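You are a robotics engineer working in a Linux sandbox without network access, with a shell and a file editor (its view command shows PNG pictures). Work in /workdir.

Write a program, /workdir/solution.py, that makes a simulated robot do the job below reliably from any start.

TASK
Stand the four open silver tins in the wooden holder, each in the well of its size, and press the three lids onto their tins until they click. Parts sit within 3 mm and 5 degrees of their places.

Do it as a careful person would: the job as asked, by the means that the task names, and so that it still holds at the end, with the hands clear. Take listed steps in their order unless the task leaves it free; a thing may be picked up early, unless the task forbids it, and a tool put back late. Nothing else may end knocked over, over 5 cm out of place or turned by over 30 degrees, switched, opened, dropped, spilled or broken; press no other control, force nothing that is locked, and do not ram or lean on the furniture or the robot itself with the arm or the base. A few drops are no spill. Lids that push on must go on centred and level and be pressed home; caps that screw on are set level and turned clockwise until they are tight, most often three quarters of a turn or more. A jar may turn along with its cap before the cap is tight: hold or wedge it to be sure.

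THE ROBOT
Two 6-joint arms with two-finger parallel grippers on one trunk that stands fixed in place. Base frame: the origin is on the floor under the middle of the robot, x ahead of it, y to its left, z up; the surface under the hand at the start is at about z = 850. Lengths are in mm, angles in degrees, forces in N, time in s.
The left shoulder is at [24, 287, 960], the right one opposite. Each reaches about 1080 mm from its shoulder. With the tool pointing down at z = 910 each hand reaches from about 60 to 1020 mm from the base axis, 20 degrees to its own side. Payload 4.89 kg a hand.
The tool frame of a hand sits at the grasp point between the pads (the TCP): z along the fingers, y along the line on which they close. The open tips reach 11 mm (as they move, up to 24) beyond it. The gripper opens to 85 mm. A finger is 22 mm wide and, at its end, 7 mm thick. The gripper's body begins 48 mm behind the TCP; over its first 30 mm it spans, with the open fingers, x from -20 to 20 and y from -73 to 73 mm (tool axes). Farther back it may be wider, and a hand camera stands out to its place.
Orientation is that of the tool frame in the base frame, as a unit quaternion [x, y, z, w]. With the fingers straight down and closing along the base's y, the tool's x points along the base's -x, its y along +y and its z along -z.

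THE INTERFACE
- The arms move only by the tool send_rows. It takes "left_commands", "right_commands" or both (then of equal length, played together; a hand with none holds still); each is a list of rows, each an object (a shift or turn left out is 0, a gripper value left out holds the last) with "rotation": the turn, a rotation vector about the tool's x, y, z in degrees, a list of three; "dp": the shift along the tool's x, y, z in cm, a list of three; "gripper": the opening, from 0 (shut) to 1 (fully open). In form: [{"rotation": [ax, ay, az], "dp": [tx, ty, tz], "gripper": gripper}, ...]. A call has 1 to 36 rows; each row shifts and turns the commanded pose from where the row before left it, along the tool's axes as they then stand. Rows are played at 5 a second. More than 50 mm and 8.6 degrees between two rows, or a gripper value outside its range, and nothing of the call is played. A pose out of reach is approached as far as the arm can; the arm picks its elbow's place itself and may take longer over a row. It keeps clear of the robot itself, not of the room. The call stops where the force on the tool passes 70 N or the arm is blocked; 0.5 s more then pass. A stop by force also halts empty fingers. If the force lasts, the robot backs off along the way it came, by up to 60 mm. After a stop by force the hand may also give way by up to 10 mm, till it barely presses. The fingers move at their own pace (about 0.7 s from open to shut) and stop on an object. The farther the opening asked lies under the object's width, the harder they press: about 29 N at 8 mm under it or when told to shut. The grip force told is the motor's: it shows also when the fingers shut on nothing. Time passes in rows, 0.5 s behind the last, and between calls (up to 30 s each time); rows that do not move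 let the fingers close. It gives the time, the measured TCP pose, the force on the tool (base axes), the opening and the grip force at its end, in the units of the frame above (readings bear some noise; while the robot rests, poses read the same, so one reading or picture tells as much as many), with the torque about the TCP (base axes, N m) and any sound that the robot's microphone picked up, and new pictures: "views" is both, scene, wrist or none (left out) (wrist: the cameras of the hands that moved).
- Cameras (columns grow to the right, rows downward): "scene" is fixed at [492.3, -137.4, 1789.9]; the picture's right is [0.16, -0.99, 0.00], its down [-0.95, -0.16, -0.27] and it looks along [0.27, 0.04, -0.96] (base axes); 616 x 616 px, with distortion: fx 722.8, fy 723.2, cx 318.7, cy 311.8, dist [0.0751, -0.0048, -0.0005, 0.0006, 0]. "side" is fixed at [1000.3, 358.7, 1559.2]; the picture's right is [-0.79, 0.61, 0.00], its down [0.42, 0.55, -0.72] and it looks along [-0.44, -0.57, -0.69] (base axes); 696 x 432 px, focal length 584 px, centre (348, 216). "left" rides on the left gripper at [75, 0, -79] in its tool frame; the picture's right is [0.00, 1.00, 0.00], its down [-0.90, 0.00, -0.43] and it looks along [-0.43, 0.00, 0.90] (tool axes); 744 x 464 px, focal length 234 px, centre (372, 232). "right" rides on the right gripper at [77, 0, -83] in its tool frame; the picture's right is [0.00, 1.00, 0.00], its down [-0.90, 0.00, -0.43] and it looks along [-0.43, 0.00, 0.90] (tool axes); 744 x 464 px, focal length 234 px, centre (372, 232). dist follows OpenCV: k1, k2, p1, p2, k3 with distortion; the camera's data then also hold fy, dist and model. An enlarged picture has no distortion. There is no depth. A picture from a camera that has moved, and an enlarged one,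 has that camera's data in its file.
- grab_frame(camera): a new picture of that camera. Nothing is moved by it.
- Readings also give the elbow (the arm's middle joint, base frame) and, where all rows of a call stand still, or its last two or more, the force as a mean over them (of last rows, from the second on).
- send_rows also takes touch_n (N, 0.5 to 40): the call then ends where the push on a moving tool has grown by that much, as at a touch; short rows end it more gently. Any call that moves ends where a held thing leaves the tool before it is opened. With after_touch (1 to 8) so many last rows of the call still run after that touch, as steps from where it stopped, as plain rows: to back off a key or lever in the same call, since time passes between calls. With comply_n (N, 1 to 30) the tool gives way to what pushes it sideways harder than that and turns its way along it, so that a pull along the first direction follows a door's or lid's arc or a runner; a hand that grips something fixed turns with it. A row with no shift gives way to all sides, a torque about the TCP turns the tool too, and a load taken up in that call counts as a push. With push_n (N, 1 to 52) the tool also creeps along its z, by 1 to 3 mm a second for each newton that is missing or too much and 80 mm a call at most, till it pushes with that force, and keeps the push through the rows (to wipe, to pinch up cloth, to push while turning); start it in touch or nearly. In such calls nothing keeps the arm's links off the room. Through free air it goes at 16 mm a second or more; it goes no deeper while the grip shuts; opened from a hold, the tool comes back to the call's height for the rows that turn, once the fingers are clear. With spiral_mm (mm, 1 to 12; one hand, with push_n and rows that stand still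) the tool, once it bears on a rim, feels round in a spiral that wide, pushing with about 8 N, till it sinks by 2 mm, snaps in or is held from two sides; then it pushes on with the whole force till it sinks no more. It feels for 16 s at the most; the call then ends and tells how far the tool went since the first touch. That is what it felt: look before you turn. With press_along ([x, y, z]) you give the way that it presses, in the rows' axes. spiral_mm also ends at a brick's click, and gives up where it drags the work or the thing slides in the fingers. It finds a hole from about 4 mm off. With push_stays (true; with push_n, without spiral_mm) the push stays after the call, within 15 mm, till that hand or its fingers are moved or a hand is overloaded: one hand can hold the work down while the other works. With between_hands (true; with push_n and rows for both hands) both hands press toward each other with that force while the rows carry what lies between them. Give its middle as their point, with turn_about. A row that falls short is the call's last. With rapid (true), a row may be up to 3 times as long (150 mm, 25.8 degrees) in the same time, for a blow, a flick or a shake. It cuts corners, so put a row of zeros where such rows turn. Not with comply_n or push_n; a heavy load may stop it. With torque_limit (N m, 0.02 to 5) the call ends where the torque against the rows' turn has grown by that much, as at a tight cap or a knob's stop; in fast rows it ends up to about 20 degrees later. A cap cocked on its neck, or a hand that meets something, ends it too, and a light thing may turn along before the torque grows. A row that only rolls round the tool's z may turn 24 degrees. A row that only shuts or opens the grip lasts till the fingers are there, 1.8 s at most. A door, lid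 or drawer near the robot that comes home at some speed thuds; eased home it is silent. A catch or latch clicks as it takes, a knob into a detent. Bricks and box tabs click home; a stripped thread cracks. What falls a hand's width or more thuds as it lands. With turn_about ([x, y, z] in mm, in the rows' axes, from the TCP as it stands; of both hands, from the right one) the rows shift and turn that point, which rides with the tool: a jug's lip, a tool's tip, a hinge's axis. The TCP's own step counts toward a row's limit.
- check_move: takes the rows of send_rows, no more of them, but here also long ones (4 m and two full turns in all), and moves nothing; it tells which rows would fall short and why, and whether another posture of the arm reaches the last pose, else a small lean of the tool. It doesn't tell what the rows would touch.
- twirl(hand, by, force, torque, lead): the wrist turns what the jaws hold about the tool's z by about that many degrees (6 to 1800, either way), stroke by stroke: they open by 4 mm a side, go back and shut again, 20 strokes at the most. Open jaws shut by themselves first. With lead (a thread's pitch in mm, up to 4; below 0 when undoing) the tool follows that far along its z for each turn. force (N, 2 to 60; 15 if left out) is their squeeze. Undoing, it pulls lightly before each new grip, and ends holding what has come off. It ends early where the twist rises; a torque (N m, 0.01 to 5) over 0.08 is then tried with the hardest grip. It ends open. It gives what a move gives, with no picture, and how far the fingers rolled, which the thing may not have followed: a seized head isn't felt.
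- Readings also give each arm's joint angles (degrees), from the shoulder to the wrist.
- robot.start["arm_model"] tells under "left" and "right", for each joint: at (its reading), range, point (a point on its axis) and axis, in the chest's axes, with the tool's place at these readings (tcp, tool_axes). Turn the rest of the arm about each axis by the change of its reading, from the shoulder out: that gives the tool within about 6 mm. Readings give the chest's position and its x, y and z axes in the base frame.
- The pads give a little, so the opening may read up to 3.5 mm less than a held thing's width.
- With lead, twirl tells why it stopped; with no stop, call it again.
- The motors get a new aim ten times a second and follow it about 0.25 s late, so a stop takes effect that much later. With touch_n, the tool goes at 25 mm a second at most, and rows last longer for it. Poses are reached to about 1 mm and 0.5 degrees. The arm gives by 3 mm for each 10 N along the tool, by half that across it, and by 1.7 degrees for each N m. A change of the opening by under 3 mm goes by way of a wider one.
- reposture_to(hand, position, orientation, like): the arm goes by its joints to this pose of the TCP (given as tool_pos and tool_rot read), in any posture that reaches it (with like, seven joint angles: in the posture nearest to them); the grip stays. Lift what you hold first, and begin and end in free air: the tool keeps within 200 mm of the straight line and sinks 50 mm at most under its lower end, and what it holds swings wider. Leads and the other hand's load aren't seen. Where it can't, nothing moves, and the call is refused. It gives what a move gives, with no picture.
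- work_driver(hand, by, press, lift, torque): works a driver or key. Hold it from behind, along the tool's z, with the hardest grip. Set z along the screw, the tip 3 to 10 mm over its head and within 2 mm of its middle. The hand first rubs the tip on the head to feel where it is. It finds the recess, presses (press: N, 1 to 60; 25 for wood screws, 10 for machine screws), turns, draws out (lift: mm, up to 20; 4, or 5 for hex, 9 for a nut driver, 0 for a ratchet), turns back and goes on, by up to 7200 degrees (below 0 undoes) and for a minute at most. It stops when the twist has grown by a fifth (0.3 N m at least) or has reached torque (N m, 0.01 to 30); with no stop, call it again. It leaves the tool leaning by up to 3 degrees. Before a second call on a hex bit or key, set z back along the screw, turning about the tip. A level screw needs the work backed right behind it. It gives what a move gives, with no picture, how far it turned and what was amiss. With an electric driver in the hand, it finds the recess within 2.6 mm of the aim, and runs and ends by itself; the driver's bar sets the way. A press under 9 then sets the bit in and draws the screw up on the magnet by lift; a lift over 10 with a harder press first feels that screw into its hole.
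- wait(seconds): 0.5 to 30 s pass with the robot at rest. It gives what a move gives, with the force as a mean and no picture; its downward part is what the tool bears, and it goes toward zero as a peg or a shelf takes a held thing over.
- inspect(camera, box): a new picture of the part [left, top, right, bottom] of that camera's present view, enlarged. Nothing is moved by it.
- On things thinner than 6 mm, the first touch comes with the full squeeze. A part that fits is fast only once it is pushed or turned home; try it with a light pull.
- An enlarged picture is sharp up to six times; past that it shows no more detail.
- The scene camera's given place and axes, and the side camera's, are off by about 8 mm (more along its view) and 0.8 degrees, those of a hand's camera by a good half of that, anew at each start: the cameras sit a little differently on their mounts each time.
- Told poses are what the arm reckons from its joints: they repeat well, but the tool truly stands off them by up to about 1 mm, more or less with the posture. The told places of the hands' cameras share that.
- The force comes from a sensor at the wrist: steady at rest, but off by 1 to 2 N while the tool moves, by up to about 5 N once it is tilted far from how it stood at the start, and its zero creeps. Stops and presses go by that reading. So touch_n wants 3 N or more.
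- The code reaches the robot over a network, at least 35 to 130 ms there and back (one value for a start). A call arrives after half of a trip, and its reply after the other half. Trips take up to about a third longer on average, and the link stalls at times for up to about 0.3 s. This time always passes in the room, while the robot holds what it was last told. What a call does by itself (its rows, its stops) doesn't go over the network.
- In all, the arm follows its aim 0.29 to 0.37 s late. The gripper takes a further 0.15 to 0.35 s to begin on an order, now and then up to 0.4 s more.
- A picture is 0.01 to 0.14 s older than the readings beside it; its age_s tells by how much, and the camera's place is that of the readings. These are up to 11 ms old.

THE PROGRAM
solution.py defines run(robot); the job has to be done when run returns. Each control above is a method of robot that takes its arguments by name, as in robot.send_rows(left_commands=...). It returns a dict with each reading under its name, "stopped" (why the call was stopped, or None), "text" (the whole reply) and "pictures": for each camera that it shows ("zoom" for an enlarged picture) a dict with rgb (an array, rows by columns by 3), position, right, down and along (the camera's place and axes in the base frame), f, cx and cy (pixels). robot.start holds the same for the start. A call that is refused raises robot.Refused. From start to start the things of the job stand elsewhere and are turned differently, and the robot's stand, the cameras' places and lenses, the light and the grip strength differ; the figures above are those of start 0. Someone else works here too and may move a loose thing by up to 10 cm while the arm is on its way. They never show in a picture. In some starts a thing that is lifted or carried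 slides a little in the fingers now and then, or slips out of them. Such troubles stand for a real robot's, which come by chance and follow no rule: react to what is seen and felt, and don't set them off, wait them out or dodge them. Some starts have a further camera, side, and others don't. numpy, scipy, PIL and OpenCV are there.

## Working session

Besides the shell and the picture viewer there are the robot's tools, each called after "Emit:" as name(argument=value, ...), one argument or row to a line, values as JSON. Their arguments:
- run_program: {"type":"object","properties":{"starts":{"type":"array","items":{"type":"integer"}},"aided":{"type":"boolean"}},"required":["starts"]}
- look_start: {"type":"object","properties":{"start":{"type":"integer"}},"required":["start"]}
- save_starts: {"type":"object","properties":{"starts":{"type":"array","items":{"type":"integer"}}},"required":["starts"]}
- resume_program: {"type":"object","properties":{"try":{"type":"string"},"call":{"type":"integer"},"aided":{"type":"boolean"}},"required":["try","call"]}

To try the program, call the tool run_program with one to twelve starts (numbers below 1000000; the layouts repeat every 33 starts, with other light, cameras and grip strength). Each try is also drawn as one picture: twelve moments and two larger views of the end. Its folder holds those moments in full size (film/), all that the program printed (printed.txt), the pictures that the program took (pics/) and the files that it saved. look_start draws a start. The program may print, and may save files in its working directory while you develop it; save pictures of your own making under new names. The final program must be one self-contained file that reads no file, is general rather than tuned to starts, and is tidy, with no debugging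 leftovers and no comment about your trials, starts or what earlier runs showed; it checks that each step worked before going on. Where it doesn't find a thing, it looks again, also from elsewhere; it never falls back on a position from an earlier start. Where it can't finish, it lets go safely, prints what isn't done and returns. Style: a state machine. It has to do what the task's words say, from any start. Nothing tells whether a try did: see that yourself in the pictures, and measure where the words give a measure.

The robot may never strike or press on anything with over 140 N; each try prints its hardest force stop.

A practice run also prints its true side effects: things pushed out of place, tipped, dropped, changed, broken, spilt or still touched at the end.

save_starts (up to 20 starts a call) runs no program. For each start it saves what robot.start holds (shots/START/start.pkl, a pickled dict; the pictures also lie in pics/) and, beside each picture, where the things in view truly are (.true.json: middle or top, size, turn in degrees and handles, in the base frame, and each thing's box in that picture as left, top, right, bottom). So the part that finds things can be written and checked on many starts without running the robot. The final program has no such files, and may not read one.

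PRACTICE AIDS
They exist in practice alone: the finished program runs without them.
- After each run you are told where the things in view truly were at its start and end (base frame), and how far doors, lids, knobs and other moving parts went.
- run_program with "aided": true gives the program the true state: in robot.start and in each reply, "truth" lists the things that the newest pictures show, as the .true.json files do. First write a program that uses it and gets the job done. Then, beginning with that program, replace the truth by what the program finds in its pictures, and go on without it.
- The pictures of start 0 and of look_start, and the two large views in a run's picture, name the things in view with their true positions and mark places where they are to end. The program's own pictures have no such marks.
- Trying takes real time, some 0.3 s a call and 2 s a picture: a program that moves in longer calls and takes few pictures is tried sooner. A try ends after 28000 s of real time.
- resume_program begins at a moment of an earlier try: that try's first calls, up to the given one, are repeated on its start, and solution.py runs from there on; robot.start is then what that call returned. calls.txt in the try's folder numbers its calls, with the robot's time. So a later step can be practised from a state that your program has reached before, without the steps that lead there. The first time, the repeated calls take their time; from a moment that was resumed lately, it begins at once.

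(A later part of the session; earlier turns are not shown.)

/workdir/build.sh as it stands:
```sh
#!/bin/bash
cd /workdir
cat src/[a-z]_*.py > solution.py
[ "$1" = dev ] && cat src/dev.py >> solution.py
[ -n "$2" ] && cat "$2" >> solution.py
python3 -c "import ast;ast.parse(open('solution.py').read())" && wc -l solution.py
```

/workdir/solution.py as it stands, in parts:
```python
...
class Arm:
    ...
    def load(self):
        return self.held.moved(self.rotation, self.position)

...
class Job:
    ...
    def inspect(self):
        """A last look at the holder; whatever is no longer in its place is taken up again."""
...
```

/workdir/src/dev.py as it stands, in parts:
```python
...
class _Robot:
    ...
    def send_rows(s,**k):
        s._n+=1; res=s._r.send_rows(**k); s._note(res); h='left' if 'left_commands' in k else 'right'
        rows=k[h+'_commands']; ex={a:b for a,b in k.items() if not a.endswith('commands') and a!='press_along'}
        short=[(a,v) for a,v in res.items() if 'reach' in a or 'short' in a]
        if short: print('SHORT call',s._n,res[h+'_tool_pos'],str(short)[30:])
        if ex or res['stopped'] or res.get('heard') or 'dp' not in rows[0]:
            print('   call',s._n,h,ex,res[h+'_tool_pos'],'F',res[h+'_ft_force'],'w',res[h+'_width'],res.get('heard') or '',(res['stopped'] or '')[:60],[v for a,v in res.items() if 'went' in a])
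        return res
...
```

View /workdir/pics/a.png

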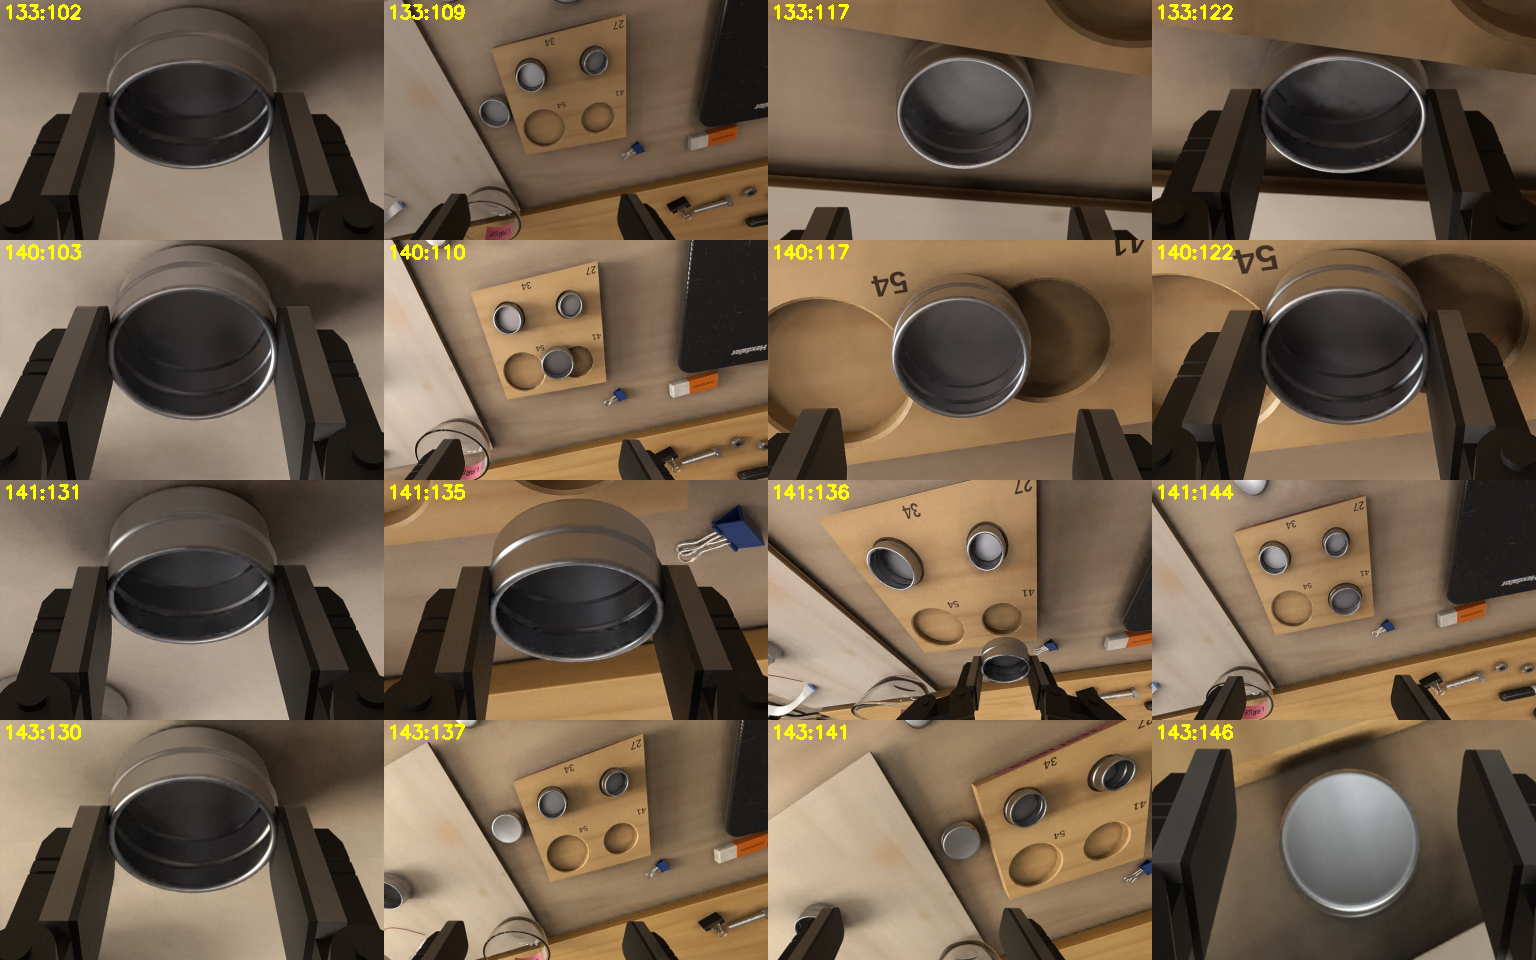

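```bash
cd /workdir && python3 - <<'E'
import json,glob,numpy as np
for s in (136,138):
    out=[]
    for p in sorted(glob.glob(f'runs/026_start{s}/pics/*_zoom.json')):
        n=int(p.split('/')[-1][:3]); j=json.load(open(p))
        if 80<n<115:
            pos=j.get('position') or j.get('camera',{}).get('position')
            out.append(f"{n}:{np.round(pos).astype(int).tolist()}")
    print(s,' '.join(out))
E
cat > exp/shake.py <<'E'
import numpy as np
from scipy.spatial.transform import Rotation
def run(robot):
    s=robot.start
    h='right' if abs(s.get('right_width',85)-39.5)<3 else 'left'
    r=robot.send_rows(**{h+'_commands':[{'dp':[0,0,0]}]})
    if abs(r[h+'_width']-39.5)>3: h='left' if h=='right' else 'right'
    R=Rotation.from_quat(r[h+'_tool_rot']).as_matrix()
    def go(v,n,**k):
        return [{'dp':(R.T@np.array(v,float)/10/n).tolist()}]*n
    r=robot.send_rows(**{h+'_commands':go([0,0,80],4)+go([-150,0,0],5)})
    ws=[]
    for i in range(14):
        rows=go([0,196,0],4)+go([0,-196,0],4)+go([0,0,49],1)+go([0,0,-49],1)+go([-98,0,0],2)+go([98,0,0],2)
        r=robot.send_rows(**{h+'_commands':rows*2})
        ws.append((r[h+'_width'],r[h+'_gripper_force'],r['stopped']))
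    print(h,ws)
    robot.inspect(camera=h,box=[272,200,472,325])
E
cp solution.py /workdir/exp/final_026.py; cp exp/shake.py solution.py
```

```text
136 88:[753, 22, 1030] 90:[746, -96, 1094] 92:[764, -179, 1094] 97:[752, -75, 1005] 102:[753, -75, 960] 107:[820, 147, 1007] 108:[820, 147, 1007]
138 88:[762, -22, 1035] 90:[752, -149, 1094] 92:[765, -232, 1095] 97:[745, -125, 992] 102:[744, -126, 948] 107:[808, 99, 993] 108:[808, 99, 993]
```

Emit:
resume_program(
  try="026_start138",
  call=102,
)

```text
start 138: the program ran to its end; ended at 260 s after 17 calls; force stops 0; side effects: none; picture: runs/027_start138/film.png
truly, at the start (base frame, mm): tiny silver tin middle [759.0, -167.0, 873.0], turned 136.0 degrees; small silver tin middle [920.0, -165.0, 873.0], turned -90.0 degrees; silver disc tin middle [837.0, -178.0, 871.0], turned -90.0 degrees; large silver tin middle [885.0, -265.0, 874.0], turned -90.0 degrees; tiny silver lid middle [740.0, -55.0, 855.0], turned -90.0 degrees; small silver lid middle [730.0, 3.0, 855.0], turned -72.0 degrees; large silver lid middle [757.0, 89.0, 855.0], turned -97.0 degrees; glass bowl middle [799.0, -384.0, 890.0], turned -90.0 degrees; small binder clip lever middle [802.0, -394.0, 879.0], turned to -0.0 degrees (shut 0.0, open 160.0); small binder clip jaw middle [798.0, -389.0, 874.0], turned to -0.0 degrees (shut 0.0, open 38.0); small binder clip lever middle [802.0, -393.0, 876.0], turned to -0.0 degrees (shut 0.0, open 160.0); small binder clip middle [798.0, -388.0, 872.0], turned -109.0 degrees; pick-up magnet middle [740.0, 170.0, 872.0], turned -90.0 degrees; small binder clip jaw middle [819.0, -397.0, 879.0], turned to -0.0 degrees (shut 0.0, open 38.0); small binder clip middle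 [819.0, -397.0, 877.0], turned 77.0 degrees; kitchen scale tare button middle [764.0, 245.0, 869.0], slid to -0.0 (shut 0.0, open 2.0)
truly, at the end (base frame, mm): tiny silver tin middle [840.0, 82.0, 874.0], turned 156.0 degrees; small silver tin middle [838.0, 8.0, 874.0], turned -80.0 degrees; silver disc tin middle [912.0, 81.0, 873.0], turned -70.0 degrees; large silver tin middle [885.0, -265.0, 874.0], turned -90.0 degrees; tiny silver lid middle [740.0, -55.0, 855.0], turned -90.0 degrees; small silver lid middle [730.0, 3.0, 855.0], turned -72.0 degrees; large silver lid middle [757.0, 89.0, 855.0], turned -97.0 degrees; glass bowl middle [799.0, -384.0, 890.0], turned -90.0 degrees; small binder clip jaw middle [798.0, -389.0, 874.0], turned to -0.0 degrees (shut 0.0, open 38.0); small binder clip lever middle [802.0, -394.0, 879.0], turned to -0.0 degrees (shut 0.0, open 160.0); small binder clip middle [798.0, -388.0, 872.0], turned -109.0 degrees; small binder clip lever middle [802.0, -393.0, 876.0], turned to -0.0 degrees (shut 0.0, open 160.0); small binder clip jaw middle [819.0, -397.0, 879.0], turned to -0.0 degrees (shut 0.0, open 38.0); small binder clip middle [819.0, -397.0, 877.0], turned 77.0 degrees; plywood base board middle [919.0, -245.0, 856.0], turned -85.0 degrees; tied cable bundle middle [907.0, -482.0, 861.0], turned -90.0 degrees
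truly, parts that move: small binder clip lever turns from 0 (shut) to 160 (open) degrees: -0 at the start, -0 to -0 on the way, -0 at the end; small binder clip jaw turns from 0 (shut) to 38 (open) degrees: -0 at the start, -0 to -0 on the way, -0 at the end; small binder clip lever turns from 0 (shut) to 160 (open) degrees: -0 at the start, -0 to -0 on the way, -0 at the end; small binder clip jaw turns from 0 (shut) to 38 (open) degrees: -0 at the start, -0 to -0 on the way, -0 at the end; kitchen scale tare button slides from 0 (shut) to 2 (open) mm: -0 at the start, -0 to -0 on the way, -0 at the end; small binder clip jaw turns from 0 (shut) to 38 (open) degrees: -0 at the start, -0 to -0 on the way, -0 at the end; bend of the ribbon cable turns from -80 (shut) to 80 (open) degrees: 0 at the start, 0 to 0 on the way, 0 at the end; blue binder clip jaw turns from 0 (shut) to 38 (open) degrees: -0 at the start, -0 to -0 on the way, -0 at the end
right [(64.0, 0.1, None), (64.0, 0.1, None), (64.0, 0.1, None), (64.0, 0.0, None), (64.0, 0.1, None), (64.0, 0.1, None), (64.0, 0.1, None), (64.0, 0.2, None), (64.0, 0.1, None), (64.0, 0.1, None), (64.0, 0.1, None), (64.0, 0.0, None), (64.0, 0.1, None), (64.0, 0.0, None)]
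```

```bash
cd /workdir && python3 - <<'E'
import glob
for s in (136,138):
    pics=[int(p.split('/')[-1][:3]) for p in sorted(glob.glob(f'runs/026_start{s}/pics/*_zoom.json'))]
    calls=[int(l.split()[0]) for l in open(f'runs/026_start{s}/calls.txt') if 'inspect' in l]
    print(s,len(pics),len(calls),dict(zip(pics,calls))[102])
E
```

```text
136 64 64 82
138 59 59 82
```

Emit:
resume_program(
  try="026_start138",
  call=82,
)

```text
start 138: the program ran to its end; ended at 226 s after 17 calls; force stops 0; side effects: silver tin is still touched; picture: runs/028_start138/film.png
truly, at the start (base frame, mm): tiny silver tin middle [759.0, -167.0, 873.0], turned 136.0 degrees; small silver tin middle [920.0, -165.0, 873.0], turned -90.0 degrees; silver disc tin middle [837.0, -178.0, 871.0], turned -90.0 degrees; large silver tin middle [885.0, -265.0, 874.0], turned -90.0 degrees; tiny silver lid middle [740.0, -55.0, 855.0], turned -90.0 degrees; small silver lid middle [730.0, 3.0, 855.0], turned -72.0 degrees; large silver lid middle [757.0, 89.0, 855.0], turned -97.0 degrees; glass bowl middle [799.0, -384.0, 890.0], turned -90.0 degrees; small binder clip lever middle [802.0, -394.0, 879.0], turned to -0.0 degrees (shut 0.0, open 160.0); small binder clip jaw middle [798.0, -389.0, 874.0], turned to -0.0 degrees (shut 0.0, open 38.0); small binder clip lever middle [802.0, -393.0, 876.0], turned to -0.0 degrees (shut 0.0, open 160.0); small binder clip middle [798.0, -388.0, 872.0], turned -109.0 degrees; pick-up magnet middle [740.0, 170.0, 872.0], turned -90.0 degrees; small binder clip jaw middle [819.0, -397.0, 879.0], turned to -0.0 degrees (shut 0.0, open 38.0); small binder clip middle [819.0, -397.0, 877.0], turned 77.0 degrees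; kitchen scale tare button middle [764.0, 245.0, 869.0], slid to -0.0 (shut 0.0, open 2.0)
truly, at the end (base frame, mm): tiny silver tin middle [840.0, 82.0, 874.0], turned 156.0 degrees; small silver tin middle [838.0, 8.0, 874.0], turned -80.0 degrees; silver disc tin middle [687.0, -178.0, 950.0], turned -89.0 degrees; large silver tin middle [885.0, -265.0, 874.0], turned -90.0 degrees; tiny silver lid middle [740.0, -55.0, 855.0], turned -90.0 degrees; small silver lid middle [730.0, 3.0, 855.0], turned -72.0 degrees; large silver lid middle [757.0, 89.0, 855.0], turned -97.0 degrees; glass bowl middle [799.0, -384.0, 890.0], turned -90.0 degrees; small binder clip jaw middle [798.0, -389.0, 874.0], turned to -0.0 degrees (shut 0.0, open 38.0); small binder clip middle [798.0, -388.0, 872.0], turned -109.0 degrees; small binder clip lever middle [802.0, -394.0, 879.0], turned to -0.0 degrees (shut 0.0, open 160.0); small binder clip lever middle [802.0, -393.0, 876.0], turned to -0.0 degrees (shut 0.0, open 160.0); plywood base board middle [919.0, -245.0, 856.0], turned -85.0 degrees; small binder clip jaw middle [819.0, -397.0, 879.0], turned to -0.0 degrees (shut 0.0, open 38.0); small binder clip middle [819.0, -397.0, 877.0], turned 77.0 degrees; wooden disc holder middle [875.0, 45.0, 861.0], turned -90.0 degrees
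truly, parts that move: small binder clip lever turns from 0 (shut) to 160 (open) degrees: -0 at the start, -0 to -0 on the way, -0 at the end; small binder clip jaw turns from 0 (shut) to 38 (open) degrees: -0 at the start, -0 to -0 on the way, -0 at the end; small binder clip lever turns from 0 (shut) to 160 (open) degrees: -0 at the start, -0 to -0 on the way, -0 at the end; small binder clip jaw turns from 0 (shut) to 38 (open) degrees: -0 at the start, -0 to -0 on the way, -0 at the end; kitchen scale tare button slides from 0 (shut) to 2 (open) mm: -0 at the start, -0 to -0 on the way, -0 at the end; small binder clip jaw turns from 0 (shut) to 38 (open) degrees: -0 at the start, -0 to -0 on the way, -0 at the end; bend of the ribbon cable turns from -80 (shut) to 80 (open) degrees: 0 at the start, 0 to 0 on the way, 0 at the end; blue binder clip jaw turns from 0 (shut) to 38 (open) degrees: -0 at the start, -0 to -0 on the way, -0 at the end
left [(40.0, 39.4, None), (40.0, 39.0, None), (40.0, 39.2, None), (40.0, 39.5, None), (40.0, 39.7, None), (40.0, 39.7, None), (40.0, 40.0, None), (40.0, 39.7, None), (40.0, 38.9, None), (40.0, 39.6, None), (40.0, 39.0, None), (40.0, 39.3, None), (40.0, 39.7, None), (40.0, 39.5, None)]
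```

```bash
cd /workdir && ./build.sh && cmp solution.py exp/final_026.py && cmp solution.py runs/026_start133/solution.py && echo same; cat runs/026_start133/pics/102_zoom.json | tr -d ' \n' | head -c 500; echo
cat > exp/ends.py <<'E'
import sys,glob,json,cv2,numpy as np
def aim(p,z):
    j=json.load(open(p)); r,d,a,o=(np.array(j[k],float) for k in('right','down','along','position'))
    ray=a+r*(372-j['cx'])/j['f']+d*(232-j['cy'])/j['f']
    return o+ray*(z-o[2])/ray[2], j['f']
rows=[]
for r in [p for a in sys.argv[1:] for p in sorted(glob.glob('runs/'+a))]:
    ps=sorted(glob.glob(r+'/pics/*_zoom.json'))
    centre=(aim(ps[-1],872)[0]+aim(ps[-2],872)[0])/2
    row=[]
    for p in ps:
        q,f=aim(p,885); o=np.array(json.load(open(p))['position'])
        if 38<np.linalg.norm((q-centre)[:2])<64 and 150<np.linalg.norm(q-o)<185 and f>700:
            im=cv2.imread(p[:-4]+'png')[62:402,202:542]
            row.append(cv2.resize(im,(96,96),interpolation=cv2.INTER_AREA))
    row=row[-14:]; row+= [np.zeros((96,96,3),np.uint8)]*(14-len(row))
    row.append(cv2.resize(cv2.imread(ps[-1][:-4]+'png')[52:412,122:622],(133,96),interpolation=cv2.INTER_AREA))
    row=np.hstack(row); cv2.putText(row,r.split('start')[1],(2,14),0,.5,(0,255,255),2); rows.append(row)
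cv2.imwrite('pics/a.png',np.vstack(rows))
E
python3 exp/ends.py '026_*'
```

```text
1542 solution.py
same
{"position":[752.1,-81.2,957.3],"right":[0.4987,0.8668,0.0089],"down":[0.6464,-0.3787,0.6623],"along":[0.5774,-0.3245,-0.7492],"f":1034.3,"cx":380.8,"cy":66.3,"age_s":0.045}
```

View /workdir/pics/a.png

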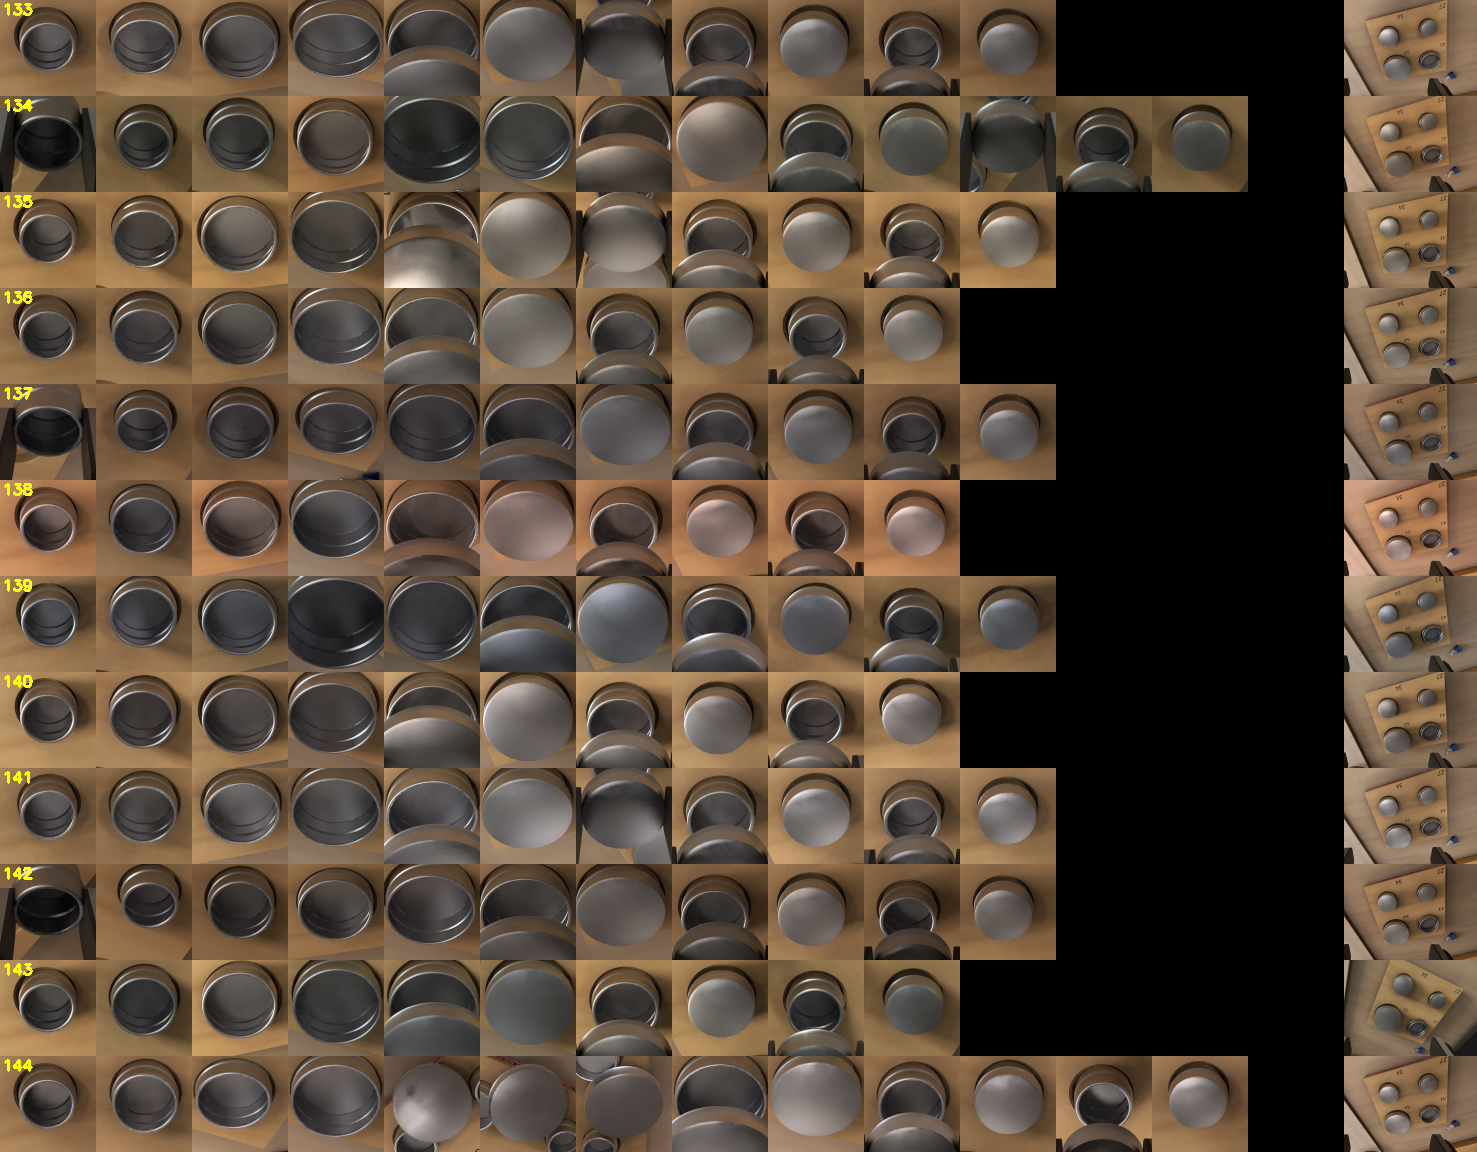

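Emit:
run_program(
  starts=[145,146,147,148,149,150,151,152,153,154,155],
)

```text
start 145: the program ran to its end; ended at 465 s after 270 calls; force stops 0; side effects: none; picture: runs/029_start145/film.png
truly, at the start (base frame, mm): tiny silver tin middle [818.0, -156.0, 873.0], turned 100.0 degrees; small silver tin middle [896.0, -36.0, 873.0], turned -65.0 degrees; silver disc tin middle [815.0, -100.0, 871.0], turned 26.0 degrees; large silver tin middle [912.0, -198.0, 874.0], turned 51.0 degrees; tiny silver lid middle [740.0, 45.0, 855.0], turned -90.0 degrees; small silver lid middle [744.0, 112.0, 855.0], turned -93.0 degrees; large silver lid middle [749.0, 198.0, 855.0], turned -105.0 degrees; glass bowl middle [799.0, -284.0, 890.0], turned -90.0 degrees; small binder clip lever middle [802.0, -294.0, 879.0], turned to -0.0 degrees (shut 0.0, open 160.0); small binder clip jaw middle [798.0, -289.0, 874.0], turned to -0.0 degrees (shut 0.0, open 38.0); small binder clip lever middle [802.0, -294.0, 876.0], turned to -0.0 degrees (shut 0.0, open 160.0); small binder clip middle [798.0, -289.0, 872.0], turned -109.0 degrees; small binder clip jaw middle [819.0, -298.0, 879.0], turned to -0.0 degrees (shut 0.0, open 38.0); small binder clip middle [819.0, -298.0, 877.0], turned 77.0 degrees; pick-up magnet middle [740.0, 270.0, 872.0], turned -90.0 degrees; plywood base board middle [919.0, -145.0, 856.0], turned -85.0 degrees
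truly, at the end (base frame, mm): tiny silver tin middle [840.0, 181.0, 874.0], turned 131.0 degrees; small silver tin middle [840.0, 109.0, 874.0], turned -50.0 degrees; silver disc tin middle [911.0, 183.0, 873.0], turned 28.0 degrees; large silver tin middle [912.0, 110.0, 876.0], turned 62.0 degrees; tiny silver lid middle [840.0, 181.0, 881.0], turned -71.0 degrees; small silver lid middle [840.0, 109.0, 881.0], turned -93.0 degrees; large silver lid middle [912.0, 110.0, 884.0], turned -75.0 degrees; kitchen scale tare button middle [764.0, 345.0, 869.0], slid to -0.0 (shut 0.0, open 2.0); pick-up magnet middle [740.0, 270.0, 872.0], turned -90.0 degrees; cell tester spring contact middle [736.0, 605.0, 869.0], slid to -0.0 (shut 0.0, open 1.0); cell tester test button middle [790.0, 544.0, 876.0], slid to -0.0 (shut 0.0, open 5.0); cell tester middle [769.0, 575.0, 862.0], turned -90.0 degrees
truly, parts that move: small binder clip lever turns from 0 (shut) to 160 (open) degrees: -0 at the start, -0 to -0 on the way, -0 at the end; small binder clip jaw turns from 0 (shut) to 38 (open) degrees: -0 at the start, -0 to -0 on the way, -0 at the end; small binder clip lever turns from 0 (shut) to 160 (open) degrees: -0 at the start, -0 to -0 on the way, -0 at the end; small binder clip jaw turns from 0 (shut) to 38 (open) degrees: -0 at the start, -0 to -0 on the way, -0 at the end; kitchen scale tare button slides from 0 (shut) to 2 (open) mm: -0 at the start, -0 to -0 on the way, -0 at the end; cell tester spring contact slides from 0 (shut) to 1 (open) mm: -0 at the start, -0 to -0 on the way, -0 at the end; cell tester test button slides from 0 (shut) to 5 (open) mm: -0 at the start, -0 to -0 on the way, -0 at the end; bend of the ribbon cable turns from -80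 (shut) to 80 (open) degrees: 0 at the start, 0 to 0 on the way, 0 at the end
pick (medium tin): the fingers hold something 0 mm wide
All four tins stand in their wells, and the lids are on.

start 146: the program ran to its end; ended at 362 s after 211 calls; force stops 0; side effects: none; picture: runs/029_start146/film.png
truly, at the start (base frame, mm): tiny silver tin middle [703.0, -49.0, 873.0], turned 109.0 degrees; small silver tin middle [849.0, -37.0, 873.0], turned -3.0 degrees; silver disc tin middle [786.0, -73.0, 871.0], turned -95.0 degrees; large silver tin middle [844.0, -227.0, 874.0], turned 119.0 degrees; tiny silver lid middle [666.0, 57.0, 855.0], turned -99.0 degrees; small silver lid middle [751.0, 269.0, 855.0], turned -35.0 degrees; large silver lid middle [688.0, 191.0, 855.0], turned -89.0 degrees; pick-up magnet middle [690.0, 270.0, 872.0], turned -90.0 degrees; glass bowl middle [732.0, -275.0, 890.0], turned -95.0 degrees; kitchen scale tare button middle [714.0, 345.0, 869.0], slid to -0.0 (shut 0.0, open 2.0); small binder clip lever middle [735.0, -285.0, 879.0], turned to -0.0 degrees (shut 0.0, open 160.0); small binder clip jaw middle [731.0, -280.0, 874.0], turned to -0.0 degrees (shut 0.0, open 38.0); small binder clip middle [730.0, -279.0, 872.0], turned -114.0 degrees; small binder clip jaw middle [751.0, -290.0, 879.0], turned to -0.0 degrees (shut 0.0, open 38.0); small binder clip middle [751.0, -290.0, 877.0], turned 72.0 degrees; wooden disc holder middle [825.0, 145.0, 861.0], turned -90.0 degrees
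truly, at the end (base frame, mm): tiny silver tin middle [790.0, 181.0, 874.0], turned 130.0 degrees; small silver tin middle [790.0, 109.0, 874.0], turned 8.0 degrees; silver disc tin middle [861.0, 182.0, 873.0], turned -75.0 degrees; large silver tin middle [862.0, 109.0, 876.0], turned 160.0 degrees; tiny silver lid middle [790.0, 181.0, 881.0], turned -79.0 degrees; small silver lid middle [790.0, 109.0, 881.0], turned -36.0 degrees; large silver lid middle [862.0, 109.0, 884.0], turned -58.0 degrees; kitchen scale tare button middle [714.0, 345.0, 869.0], slid to -0.0 (shut 0.0, open 2.0); pick-up magnet middle [690.0, 270.0, 872.0], turned -90.0 degrees; glass bowl middle [732.0, -275.0, 890.0], turned -95.0 degrees; cell tester test button middle [740.0, 544.0, 876.0], slid to -0.0 (shut 0.0, open 5.0); small binder clip lever middle [735.0, -285.0, 879.0], turned to -0.0 degrees (shut 0.0, open 160.0); small binder clip jaw middle [731.0, -280.0, 874.0], turned to -0.0 degrees (shut 0.0, open 38.0); small binder clip middle [730.0, -279.0, 872.0], turned -114.0 degrees; cell tester middle [719.0, 575.0, 862.0], turned -90.0 degrees; small binder clip jaw middle [751.0, -290.0, 879.0], turned to -0.0 degrees (shut 0.0, open 38.0)
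truly, parts that move: kitchen scale tare button slides from 0 (shut) to 2 (open) mm: -0 at the start, -0 to -0 on the way, -0 at the end; small binder clip lever turns from 0 (shut) to 160 (open) degrees: -0 at the start, -0 to -0 on the way, -0 at the end; small binder clip jaw turns from 0 (shut) to 38 (open) degrees: -0 at the start, -0 to -0 on the way, -0 at the end; small binder clip jaw turns from 0 (shut) to 38 (open) degrees: -0 at the start, -0 to -0 on the way, -0 at the end; cell tester test button slides from 0 (shut) to 5 (open) mm: -0 at the start, -0 to -0 on the way, -0 at the end; bend of the ribbon cable turns from -80 (shut) to 80 (open) degrees: 0 at the start, 0 to 0 on the way, 0 at the end; small binder clip lever turns from 0 (shut) to 160 (open) degrees: -0 at the start, -0 to -0 on the way, -0 at the end; small binder clip lever turns from 0 (shut) to 160 (open) degrees: -0 at the start, -0 to -0 on the way, -0 at the end
All four tins stand in their wells, and the lids are on.

start 147: the program ran to its end; ended at 361 s after 210 calls; force stops 0; side effects: none; picture: runs/029_start147/film.png
truly, at the start (base frame, mm): tiny silver tin middle [752.0, -277.0, 873.0], turned 86.0 degrees; small silver tin middle [920.0, -215.0, 873.0], turned -90.0 degrees; silver disc tin middle [837.0, -228.0, 871.0], turned -90.0 degrees; large silver tin middle [920.0, -363.0, 874.0], turned -6.0 degrees; tiny silver lid middle [730.0, -100.0, 855.0], turned -87.0 degrees; small silver lid middle [819.0, 113.0, 855.0], turned 127.0 degrees; large silver lid middle [756.0, 30.0, 855.0], turned -89.0 degrees; kitchen scale tare button middle [764.0, 195.0, 869.0], slid to -0.0 (shut 0.0, open 2.0); pick-up magnet middle [740.0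, 120.0, 872.0], turned -90.0 degrees; cell tester test button middle [790.0, 394.0, 876.0], slid to -0.0 (shut 0.0, open 5.0); kitchen scale middle [850.0, 250.0, 859.0], turned -90.0 degrees; cell tester middle [769.0, 425.0, 862.0], turned -90.0 degrees; glass bowl middle [799.0, -434.0, 890.0], turned -90.0 degrees; small binder clip jaw middle [798.0, -439.0, 874.0], turned to -0.0 degrees (shut 0.0, open 38.0); small binder clip lever middle [802.0, -444.0, 879.0], turned to -0.0 degrees (shut 0.0, open 160.0); small binder clip middle [798.0, -439.0, 872.0], turned -109.0 degrees
truly, at the end (base frame, mm): tiny silver tin middle [840.0, 30.0, 874.0], turned 106.0 degrees; small silver tin middle [840.0, -42.0, 874.0], turned -81.0 degrees; silver disc tin middle [912.0, 32.0, 873.0], turned -70.0 degrees; large silver tin middle [912.0, -41.0, 876.0], turned 15.0 degrees; tiny silver lid middle [840.0, 30.0, 881.0], turned -77.0 degrees; small silver lid middle [840.0, -42.0, 881.0], turned 147.0 degrees; large silver lid middle [912.0, -41.0, 884.0], turned -79.0 degrees; aa battery middle [737.0, 550.0, 857.0], turned -82.0 degrees; cell tester middle [769.0, 425.0, 862.0], turned -90.0 degrees; cell tester test button middle [790.0, 394.0, 876.0], slid to -0.0 (shut 0.0, open 5.0); glass bowl middle [799.0, -434.0, 890.0], turned -90.0 degrees; small binder clip jaw middle [798.0, -439.0, 874.0], turned to -0.0 degrees (shut 0.0, open 38.0); small binder clip middle [798.0, -439.0, 872.0], turned -109.0 degrees; small binder clip lever middle [802.0, -444.0, 879.0], turned to -0.0 degrees (shut 0.0, open 160.0); small binder clip lever middle [802.0, -444.0, 876.0], turned to -0.0 degrees (shut 0.0, open 160.0); aa battery middle [772.0, 554.0, 857.0],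 turned -95.0 degrees
truly, parts that move: kitchen scale tare button slides from 0 (shut) to 2 (open) mm: -0 at the start, -0 to -0 on the way, -0 at the end; cell tester test button slides from 0 (shut) to 5 (open) mm: -0 at the start, -0 to -0 on the way, -0 at the end; small binder clip jaw turns from 0 (shut) to 38 (open) degrees: -0 at the start, -0 to -0 on the way, -0 at the end; small binder clip lever turns from 0 (shut) to 160 (open) degrees: -0 at the start, -0 to -0 on the way, -0 at the end; small binder clip lever turns from 0 (shut) to 160 (open) degrees: -0 at the start, -0 to -0 on the way, -0 at the end; small binder clip lever turns from 0 (shut) to 160 (open) degrees: -0 at the start, -0 to -0 on the way, -0 at the end; small binder clip jaw turns from 0 (shut) to 38 (open) degrees: -0 at the start, -0 to -0 on the way, -0 at the end; small binder clip jaw turns from 0 (shut) to 38 (open) degrees: -0 at the start, -0 to -0 on the way, -0 at the end
All four tins stand in their wells, and the lids are on.

start 148: the program ran to its end; ended at 367 s after 213 calls; force stops 0; side effects: none; picture: runs/029_start148/film.png
truly, at the start (base frame, mm): tiny silver tin middle [732.0, -174.0, 873.0], turned 62.0 degrees; small silver tin middle [867.0, -74.0, 873.0], turned -94.0 degrees; silver disc tin middle [768.0, -60.0, 871.0], turned 67.0 degrees; large silver tin middle [826.0, -171.0, 874.0], turned -94.0 degrees; tiny silver lid middle [740.0, 45.0, 855.0], turned -90.0 degrees; small silver lid middle [751.0, 94.0, 855.0], turned 175.0 degrees; large silver lid middle [736.0, 184.0, 855.0], turned -98.0 degrees; pick-up magnet middle [740.0, 270.0, 872.0], turned -90.0 degrees; glass bowl middle [732.0, -284.0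, 890.0], turned -94.0 degrees; kitchen scale tare button middle [764.0, 345.0, 869.0], slid to -0.0 (shut 0.0, open 2.0); small binder clip lever middle [735.0, -294.0, 879.0], turned to -0.0 degrees (shut 0.0, open 160.0); small binder clip jaw middle [731.0, -289.0, 874.0], turned to -0.0 degrees (shut 0.0, open 38.0); small binder clip middle [731.0, -289.0, 872.0], turned -113.0 degrees; small binder clip jaw middle [751.0, -299.0, 879.0], turned to -0.0 degrees (shut 0.0, open 38.0)
truly, at the end (base frame, mm): tiny silver tin middle [840.0, 181.0, 874.0], turned 112.0 degrees; small silver tin middle [840.0, 108.0, 874.0], turned -73.0 degrees; silver disc tin middle [911.0, 182.0, 873.0], turned 87.0 degrees; large silver tin middle [912.0, 108.0, 876.0], turned -93.0 degrees; tiny silver lid middle [840.0, 181.0, 881.0], turned -40.0 degrees; small silver lid middle [840.0, 108.0, 881.0], turned 96.0 degrees; large silver lid middle [912.0, 108.0, 884.0], turned -98.0 degrees; glass bowl middle [732.0, -284.0, 890.0], turned -94.0 degrees; small binder clip lever middle [735.0, -294.0, 879.0], turned to -0.0 degrees (shut 0.0, open 160.0); small binder clip jaw middle [731.0, -289.0, 874.0], turned to -0.0 degrees (shut 0.0, open 38.0); small binder clip jaw middle [751.0, -299.0, 879.0], turned to -0.0 degrees (shut 0.0, open 38.0); kitchen scale tare button middle [764.0, 345.0, 869.0], slid to -0.0 (shut 0.0, open 2.0); pick-up magnet middle [740.0, 270.0, 872.0], turned -90.0 degrees; cell tester test button middle [790.0, 544.0, 876.0], slid to -0.0 (shut 0.0, open 5.0); cell tester middle [769.0, 575.0, 862.0], turned -90.0 degrees
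truly, parts that move: kitchen scale tare button slides from 0 (shut) to 2 (open) mm: -0 at the start, -0 to -0 on the way, -0 at the end; small binder clip lever turns from 0 (shut) to 160 (open) degrees: -0 at the start, -0 to -0 on the way, -0 at the end; small binder clip jaw turns from 0 (shut) to 38 (open) degrees: -0 at the start, -0 to -0 on the way, -0 at the end; small binder clip jaw turns from 0 (shut) to 38 (open) degrees: -0 at the start, -0 to -0 on the way, -0 at the end; cell tester test button slides from 0 (shut) to 5 (open) mm: -0 at the start, -0 to -0 on the way, -0 at the end; bend of the ribbon cable turns from -80 (shut) to 80 (open) degrees: 0 at the start, 0 to 0 on the way, 0 at the end; small binder clip lever turns from 0 (shut) to 160 (open) degrees: -0 at the start, -0 to -0 on the way, -0 at the end; small binder clip lever turns from 0 (shut) to 160 (open) degrees: -0 at the start, -0 to -0 on the way, -0 at the end
All four tins stand in their wells, and the lids are on.

start 149: the program ran to its end; ended at 617 s after 357 calls; force stops 0; side effects: none; picture: runs/029_start149/film.png
truly, at the start (base frame, mm): tiny silver tin middle [674.0, -142.0, 863.0], turned -85.0 degrees; small silver tin middle [852.0, -18.0, 873.0], turned 83.0 degrees; silver disc tin middle [787.0, -28.0, 871.0], turned -90.0 degrees; large silver tin middle [835.0, -115.0, 874.0], turned -90.0 degrees; tiny silver lid middle [687.0, 100.0, 855.0], turned -109.0 degrees; small silver lid middle [700.0, 164.0, 855.0], turned -151.0 degrees; large silver lid middle [689.0, 245.0, 855.0], turned -124.0 degrees; pick-up magnet middle [690.0, 320.0, 872.0], turned -90.0 degrees; kitchen scale tare button middle [714.0, 395.0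, 869.0], slid to -0.0 (shut 0.0, open 2.0); wooden disc holder middle [825.0, 195.0, 861.0], turned -90.0 degrees; kitchen scale middle [800.0, 450.0, 859.0], turned -90.0 degrees; blue binder clip jaw middle [933.0, 290.0, 856.0], turned to -0.0 degrees (shut 0.0, open 38.0); cell tester test button middle [740.0, 594.0, 876.0], slid to -0.0 (shut 0.0, open 5.0); blue binder clip middle [933.0, 290.0, 854.0], turned -150.0 degrees; eraser middle [935.0, 395.0, 856.0], turned -82.0 degrees; cell tester middle [719.0, 625.0, 862.0], turned -90.0 degrees
truly, at the end (base frame, mm): tiny silver tin middle [790.0, 231.0, 874.0], turned -86.0 degrees; small silver tin middle [790.0, 159.0, 874.0], turned 91.0 degrees; silver disc tin middle [861.0, 231.0, 873.0], turned -70.0 degrees; large silver tin middle [863.0, 159.0, 876.0], turned -90.0 degrees; tiny silver lid middle [790.0, 231.0, 881.0], turned -89.0 degrees; small silver lid middle [790.0, 159.0, 881.0], turned -141.0 degrees; large silver lid middle [863.0, 159.0, 884.0], turned 109.0 degrees; pick-up magnet middle [690.0, 320.0, 872.0], turned -90.0 degrees; kitchen scale tare button middle [714.0, 395.0, 869.0], slid to -0.0 (shut 0.0, open 2.0); foam screen wiper middle [730.0, -570.0, 865.0]; cell tester spring contact middle [686.0, 655.0, 869.0], slid to -0.0 (shut 0.0, open 1.0); cell tester test button middle [740.0, 594.0, 876.0], slid to -0.0 (shut 0.0, open 5.0); cell tester middle [719.0, 625.0, 862.0], turned -90.0 degrees; glass bowl middle [749.0, -234.0, 890.0], turned -90.0 degrees; small binder clip lever middle [752.0, -244.0, 879.0], turned to -0.0 degrees (shut 0.0, open 160.0); small binder clip jaw middle [748.0, -239.0, 874.0], turned to -0.0 degrees (shut 0.0, open 38.0)
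truly, parts that move: kitchen scale tare button slides from 0 (shut) to 2 (open) mm: -0 at the start, -0 to -0 on the way, -0 at the end; blue binder clip jaw turns from 0 (shut) to 38 (open) degrees: -0 at the start, -0 to -0 on the way, -0 at the end; cell tester test button slides from 0 (shut) to 5 (open) mm: -0 at the start, -0 to -0 on the way, -0 at the end; small binder clip jaw turns from 0 (shut) to 38 (open) degrees: -0 at the start, -0 to -0 on the way, -0 at the end; small binder clip lever turns from 0 (shut) to 160 (open) degrees: -0 at the start, -0 to -0 on the way, -0 at the end; small binder clip jaw turns from 0 (shut) to 38 (open) degrees: -0 at the start, -0 to -0 on the way, -0 at the end; small binder clip jaw turns from 0 (shut) to 38 (open) degrees: -0 at the start, -0 to -0 on the way, -0 at the end; cell tester spring contact slides from 0 (shut) to 1 (open) mm: -0 at the start, -0 to -0 on the way, -0 at the end
seat (small tin): it slipped out of the fingers
cap (large lid): the large tin isn't where it was expected
pick (large lid): the large lid isn't where it was expected
cap (large lid): it slipped out of the fingers
All four tins stand in their wells, and the lids are on.

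start 150: the program ran to its end; ended at 343 s after 209 calls; force stops 0; side effects: none; picture: runs/029_start150/film.png
truly, at the start (base frame, mm): tiny silver tin middle [653.0, -48.0, 873.0], turned -87.0 degrees; small silver tin middle [820.0, -15.0, 873.0], turned -90.0 degrees; silver disc tin middle [765.0, -38.0, 871.0], turned -166.0 degrees; large silver tin middle [785.0, -115.0, 874.0], turned -90.0 degrees; tiny silver lid middle [632.0, 96.0, 855.0], turned -90.0 degrees; small silver lid middle [645.0, 151.0, 855.0], turned -89.0 degrees; large silver lid middle [646.0, 244.0, 855.0], turned -103.0 degrees; glass bowl middle [699.0, -234.0, 890.0], turned -90.0 degrees; pick-up magnet middle [640.0, 320.0, 872.0], turned -90.0 degrees; small binder clip lever middle [702.0, -244.0, 879.0], turned to -0.0 degrees (shut 0.0, open 160.0); small binder clip jaw middle [698.0, -239.0, 874.0], turned to -0.0 degrees (shut 0.0, open 38.0); small binder clip lever middle [702.0, -244.0, 876.0], turned to -0.0 degrees (shut 0.0, open 160.0); small binder clip middle [698.0, -239.0, 872.0], turned -109.0 degrees; small binder clip jaw middle [719.0, -248.0, 879.0], turned to -0.0 degrees (shut 0.0, open 38.0); small binder clip middle [719.0, -248.0, 877.0], turned 77.0 degrees; kitchen scale tare button middle [664.0, 395.0, 869.0], slid to -0.0 (shut 0.0, open 2.0)
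truly, at the end (base frame, mm): tiny silver tin middle [741.0, 231.0, 874.0], turned -67.0 degrees; small silver tin middle [740.0, 160.0, 874.0], turned -80.0 degrees; silver disc tin middle [810.0, 231.0, 873.0], turned -146.0 degrees; large silver tin middle [812.0, 158.0, 876.0], turned -100.0 degrees; tiny silver lid middle [741.0, 231.0, 881.0], turned -80.0 degrees; small silver lid middle [740.0, 160.0, 881.0], turned -99.0 degrees; large silver lid middle [812.0, 158.0, 884.0], turned -83.0 degrees; pick-up magnet middle [640.0, 320.0, 872.0], turned -90.0 degrees; kitchen scale tare button middle [664.0, 395.0, 869.0], slid to -0.0 (shut 0.0, open 2.0); foam screen wiper middle [680.0, -570.0, 865.0]; cell tester test button middle [690.0, 594.0, 876.0], slid to -0.0 (shut 0.0, open 5.0); cell tester spring contact middle [636.0, 655.0, 869.0], slid to -0.0 (shut 0.0, open 1.0); usb stick middle [650.0, -650.0, 854.0], turned -65.0 degrees; cell tester middle [669.0, 625.0, 862.0], turned -90.0 degrees; glass bowl middle [699.0, -234.0, 890.0], turned -90.0 degrees; small binder clip lever middle [702.0, -244.0, 879.0], turned to -0.0 degrees (shut 0.0, open 160.0)
truly, parts that move: small binder clip lever turns from 0 (shut) to 160 (open) degrees: -0 at the start, -0 to -0 on the way, -0 at the end; small binder clip jaw turns from 0 (shut) to 38 (open) degrees: -0 at the start, -0 to -0 on the way, -0 at the end; small binder clip lever turns from 0 (shut) to 160 (open) degrees: -0 at the start, -0 to -0 on the way, -0 at the end; small binder clip jaw turns from 0 (shut) to 38 (open) degrees: -0 at the start, -0 to -0 on the way, -0 at the end; kitchen scale tare button slides from 0 (shut) to 2 (open) mm: -0 at the start, -0 to -0 on the way, -0 at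 the end; cell tester test button slides from 0 (shut) to 5 (open) mm: -0 at the start, -0 to -0 on the way, -0 at the end; cell tester spring contact slides from 0 (shut) to 1 (open) mm: -0 at the start, -0 to -0 on the way, -0 at the end; small binder clip lever turns from 0 (shut) to 160 (open) degrees: -0 at the start, -0 to -0 on the way, -0 at the end
All four tins stand in their wells, and the lids are on.

start 151: the program ran to its end; ended at 425 s after 253 calls; force stops 0; side effects: none; picture: runs/029_start151/film.png
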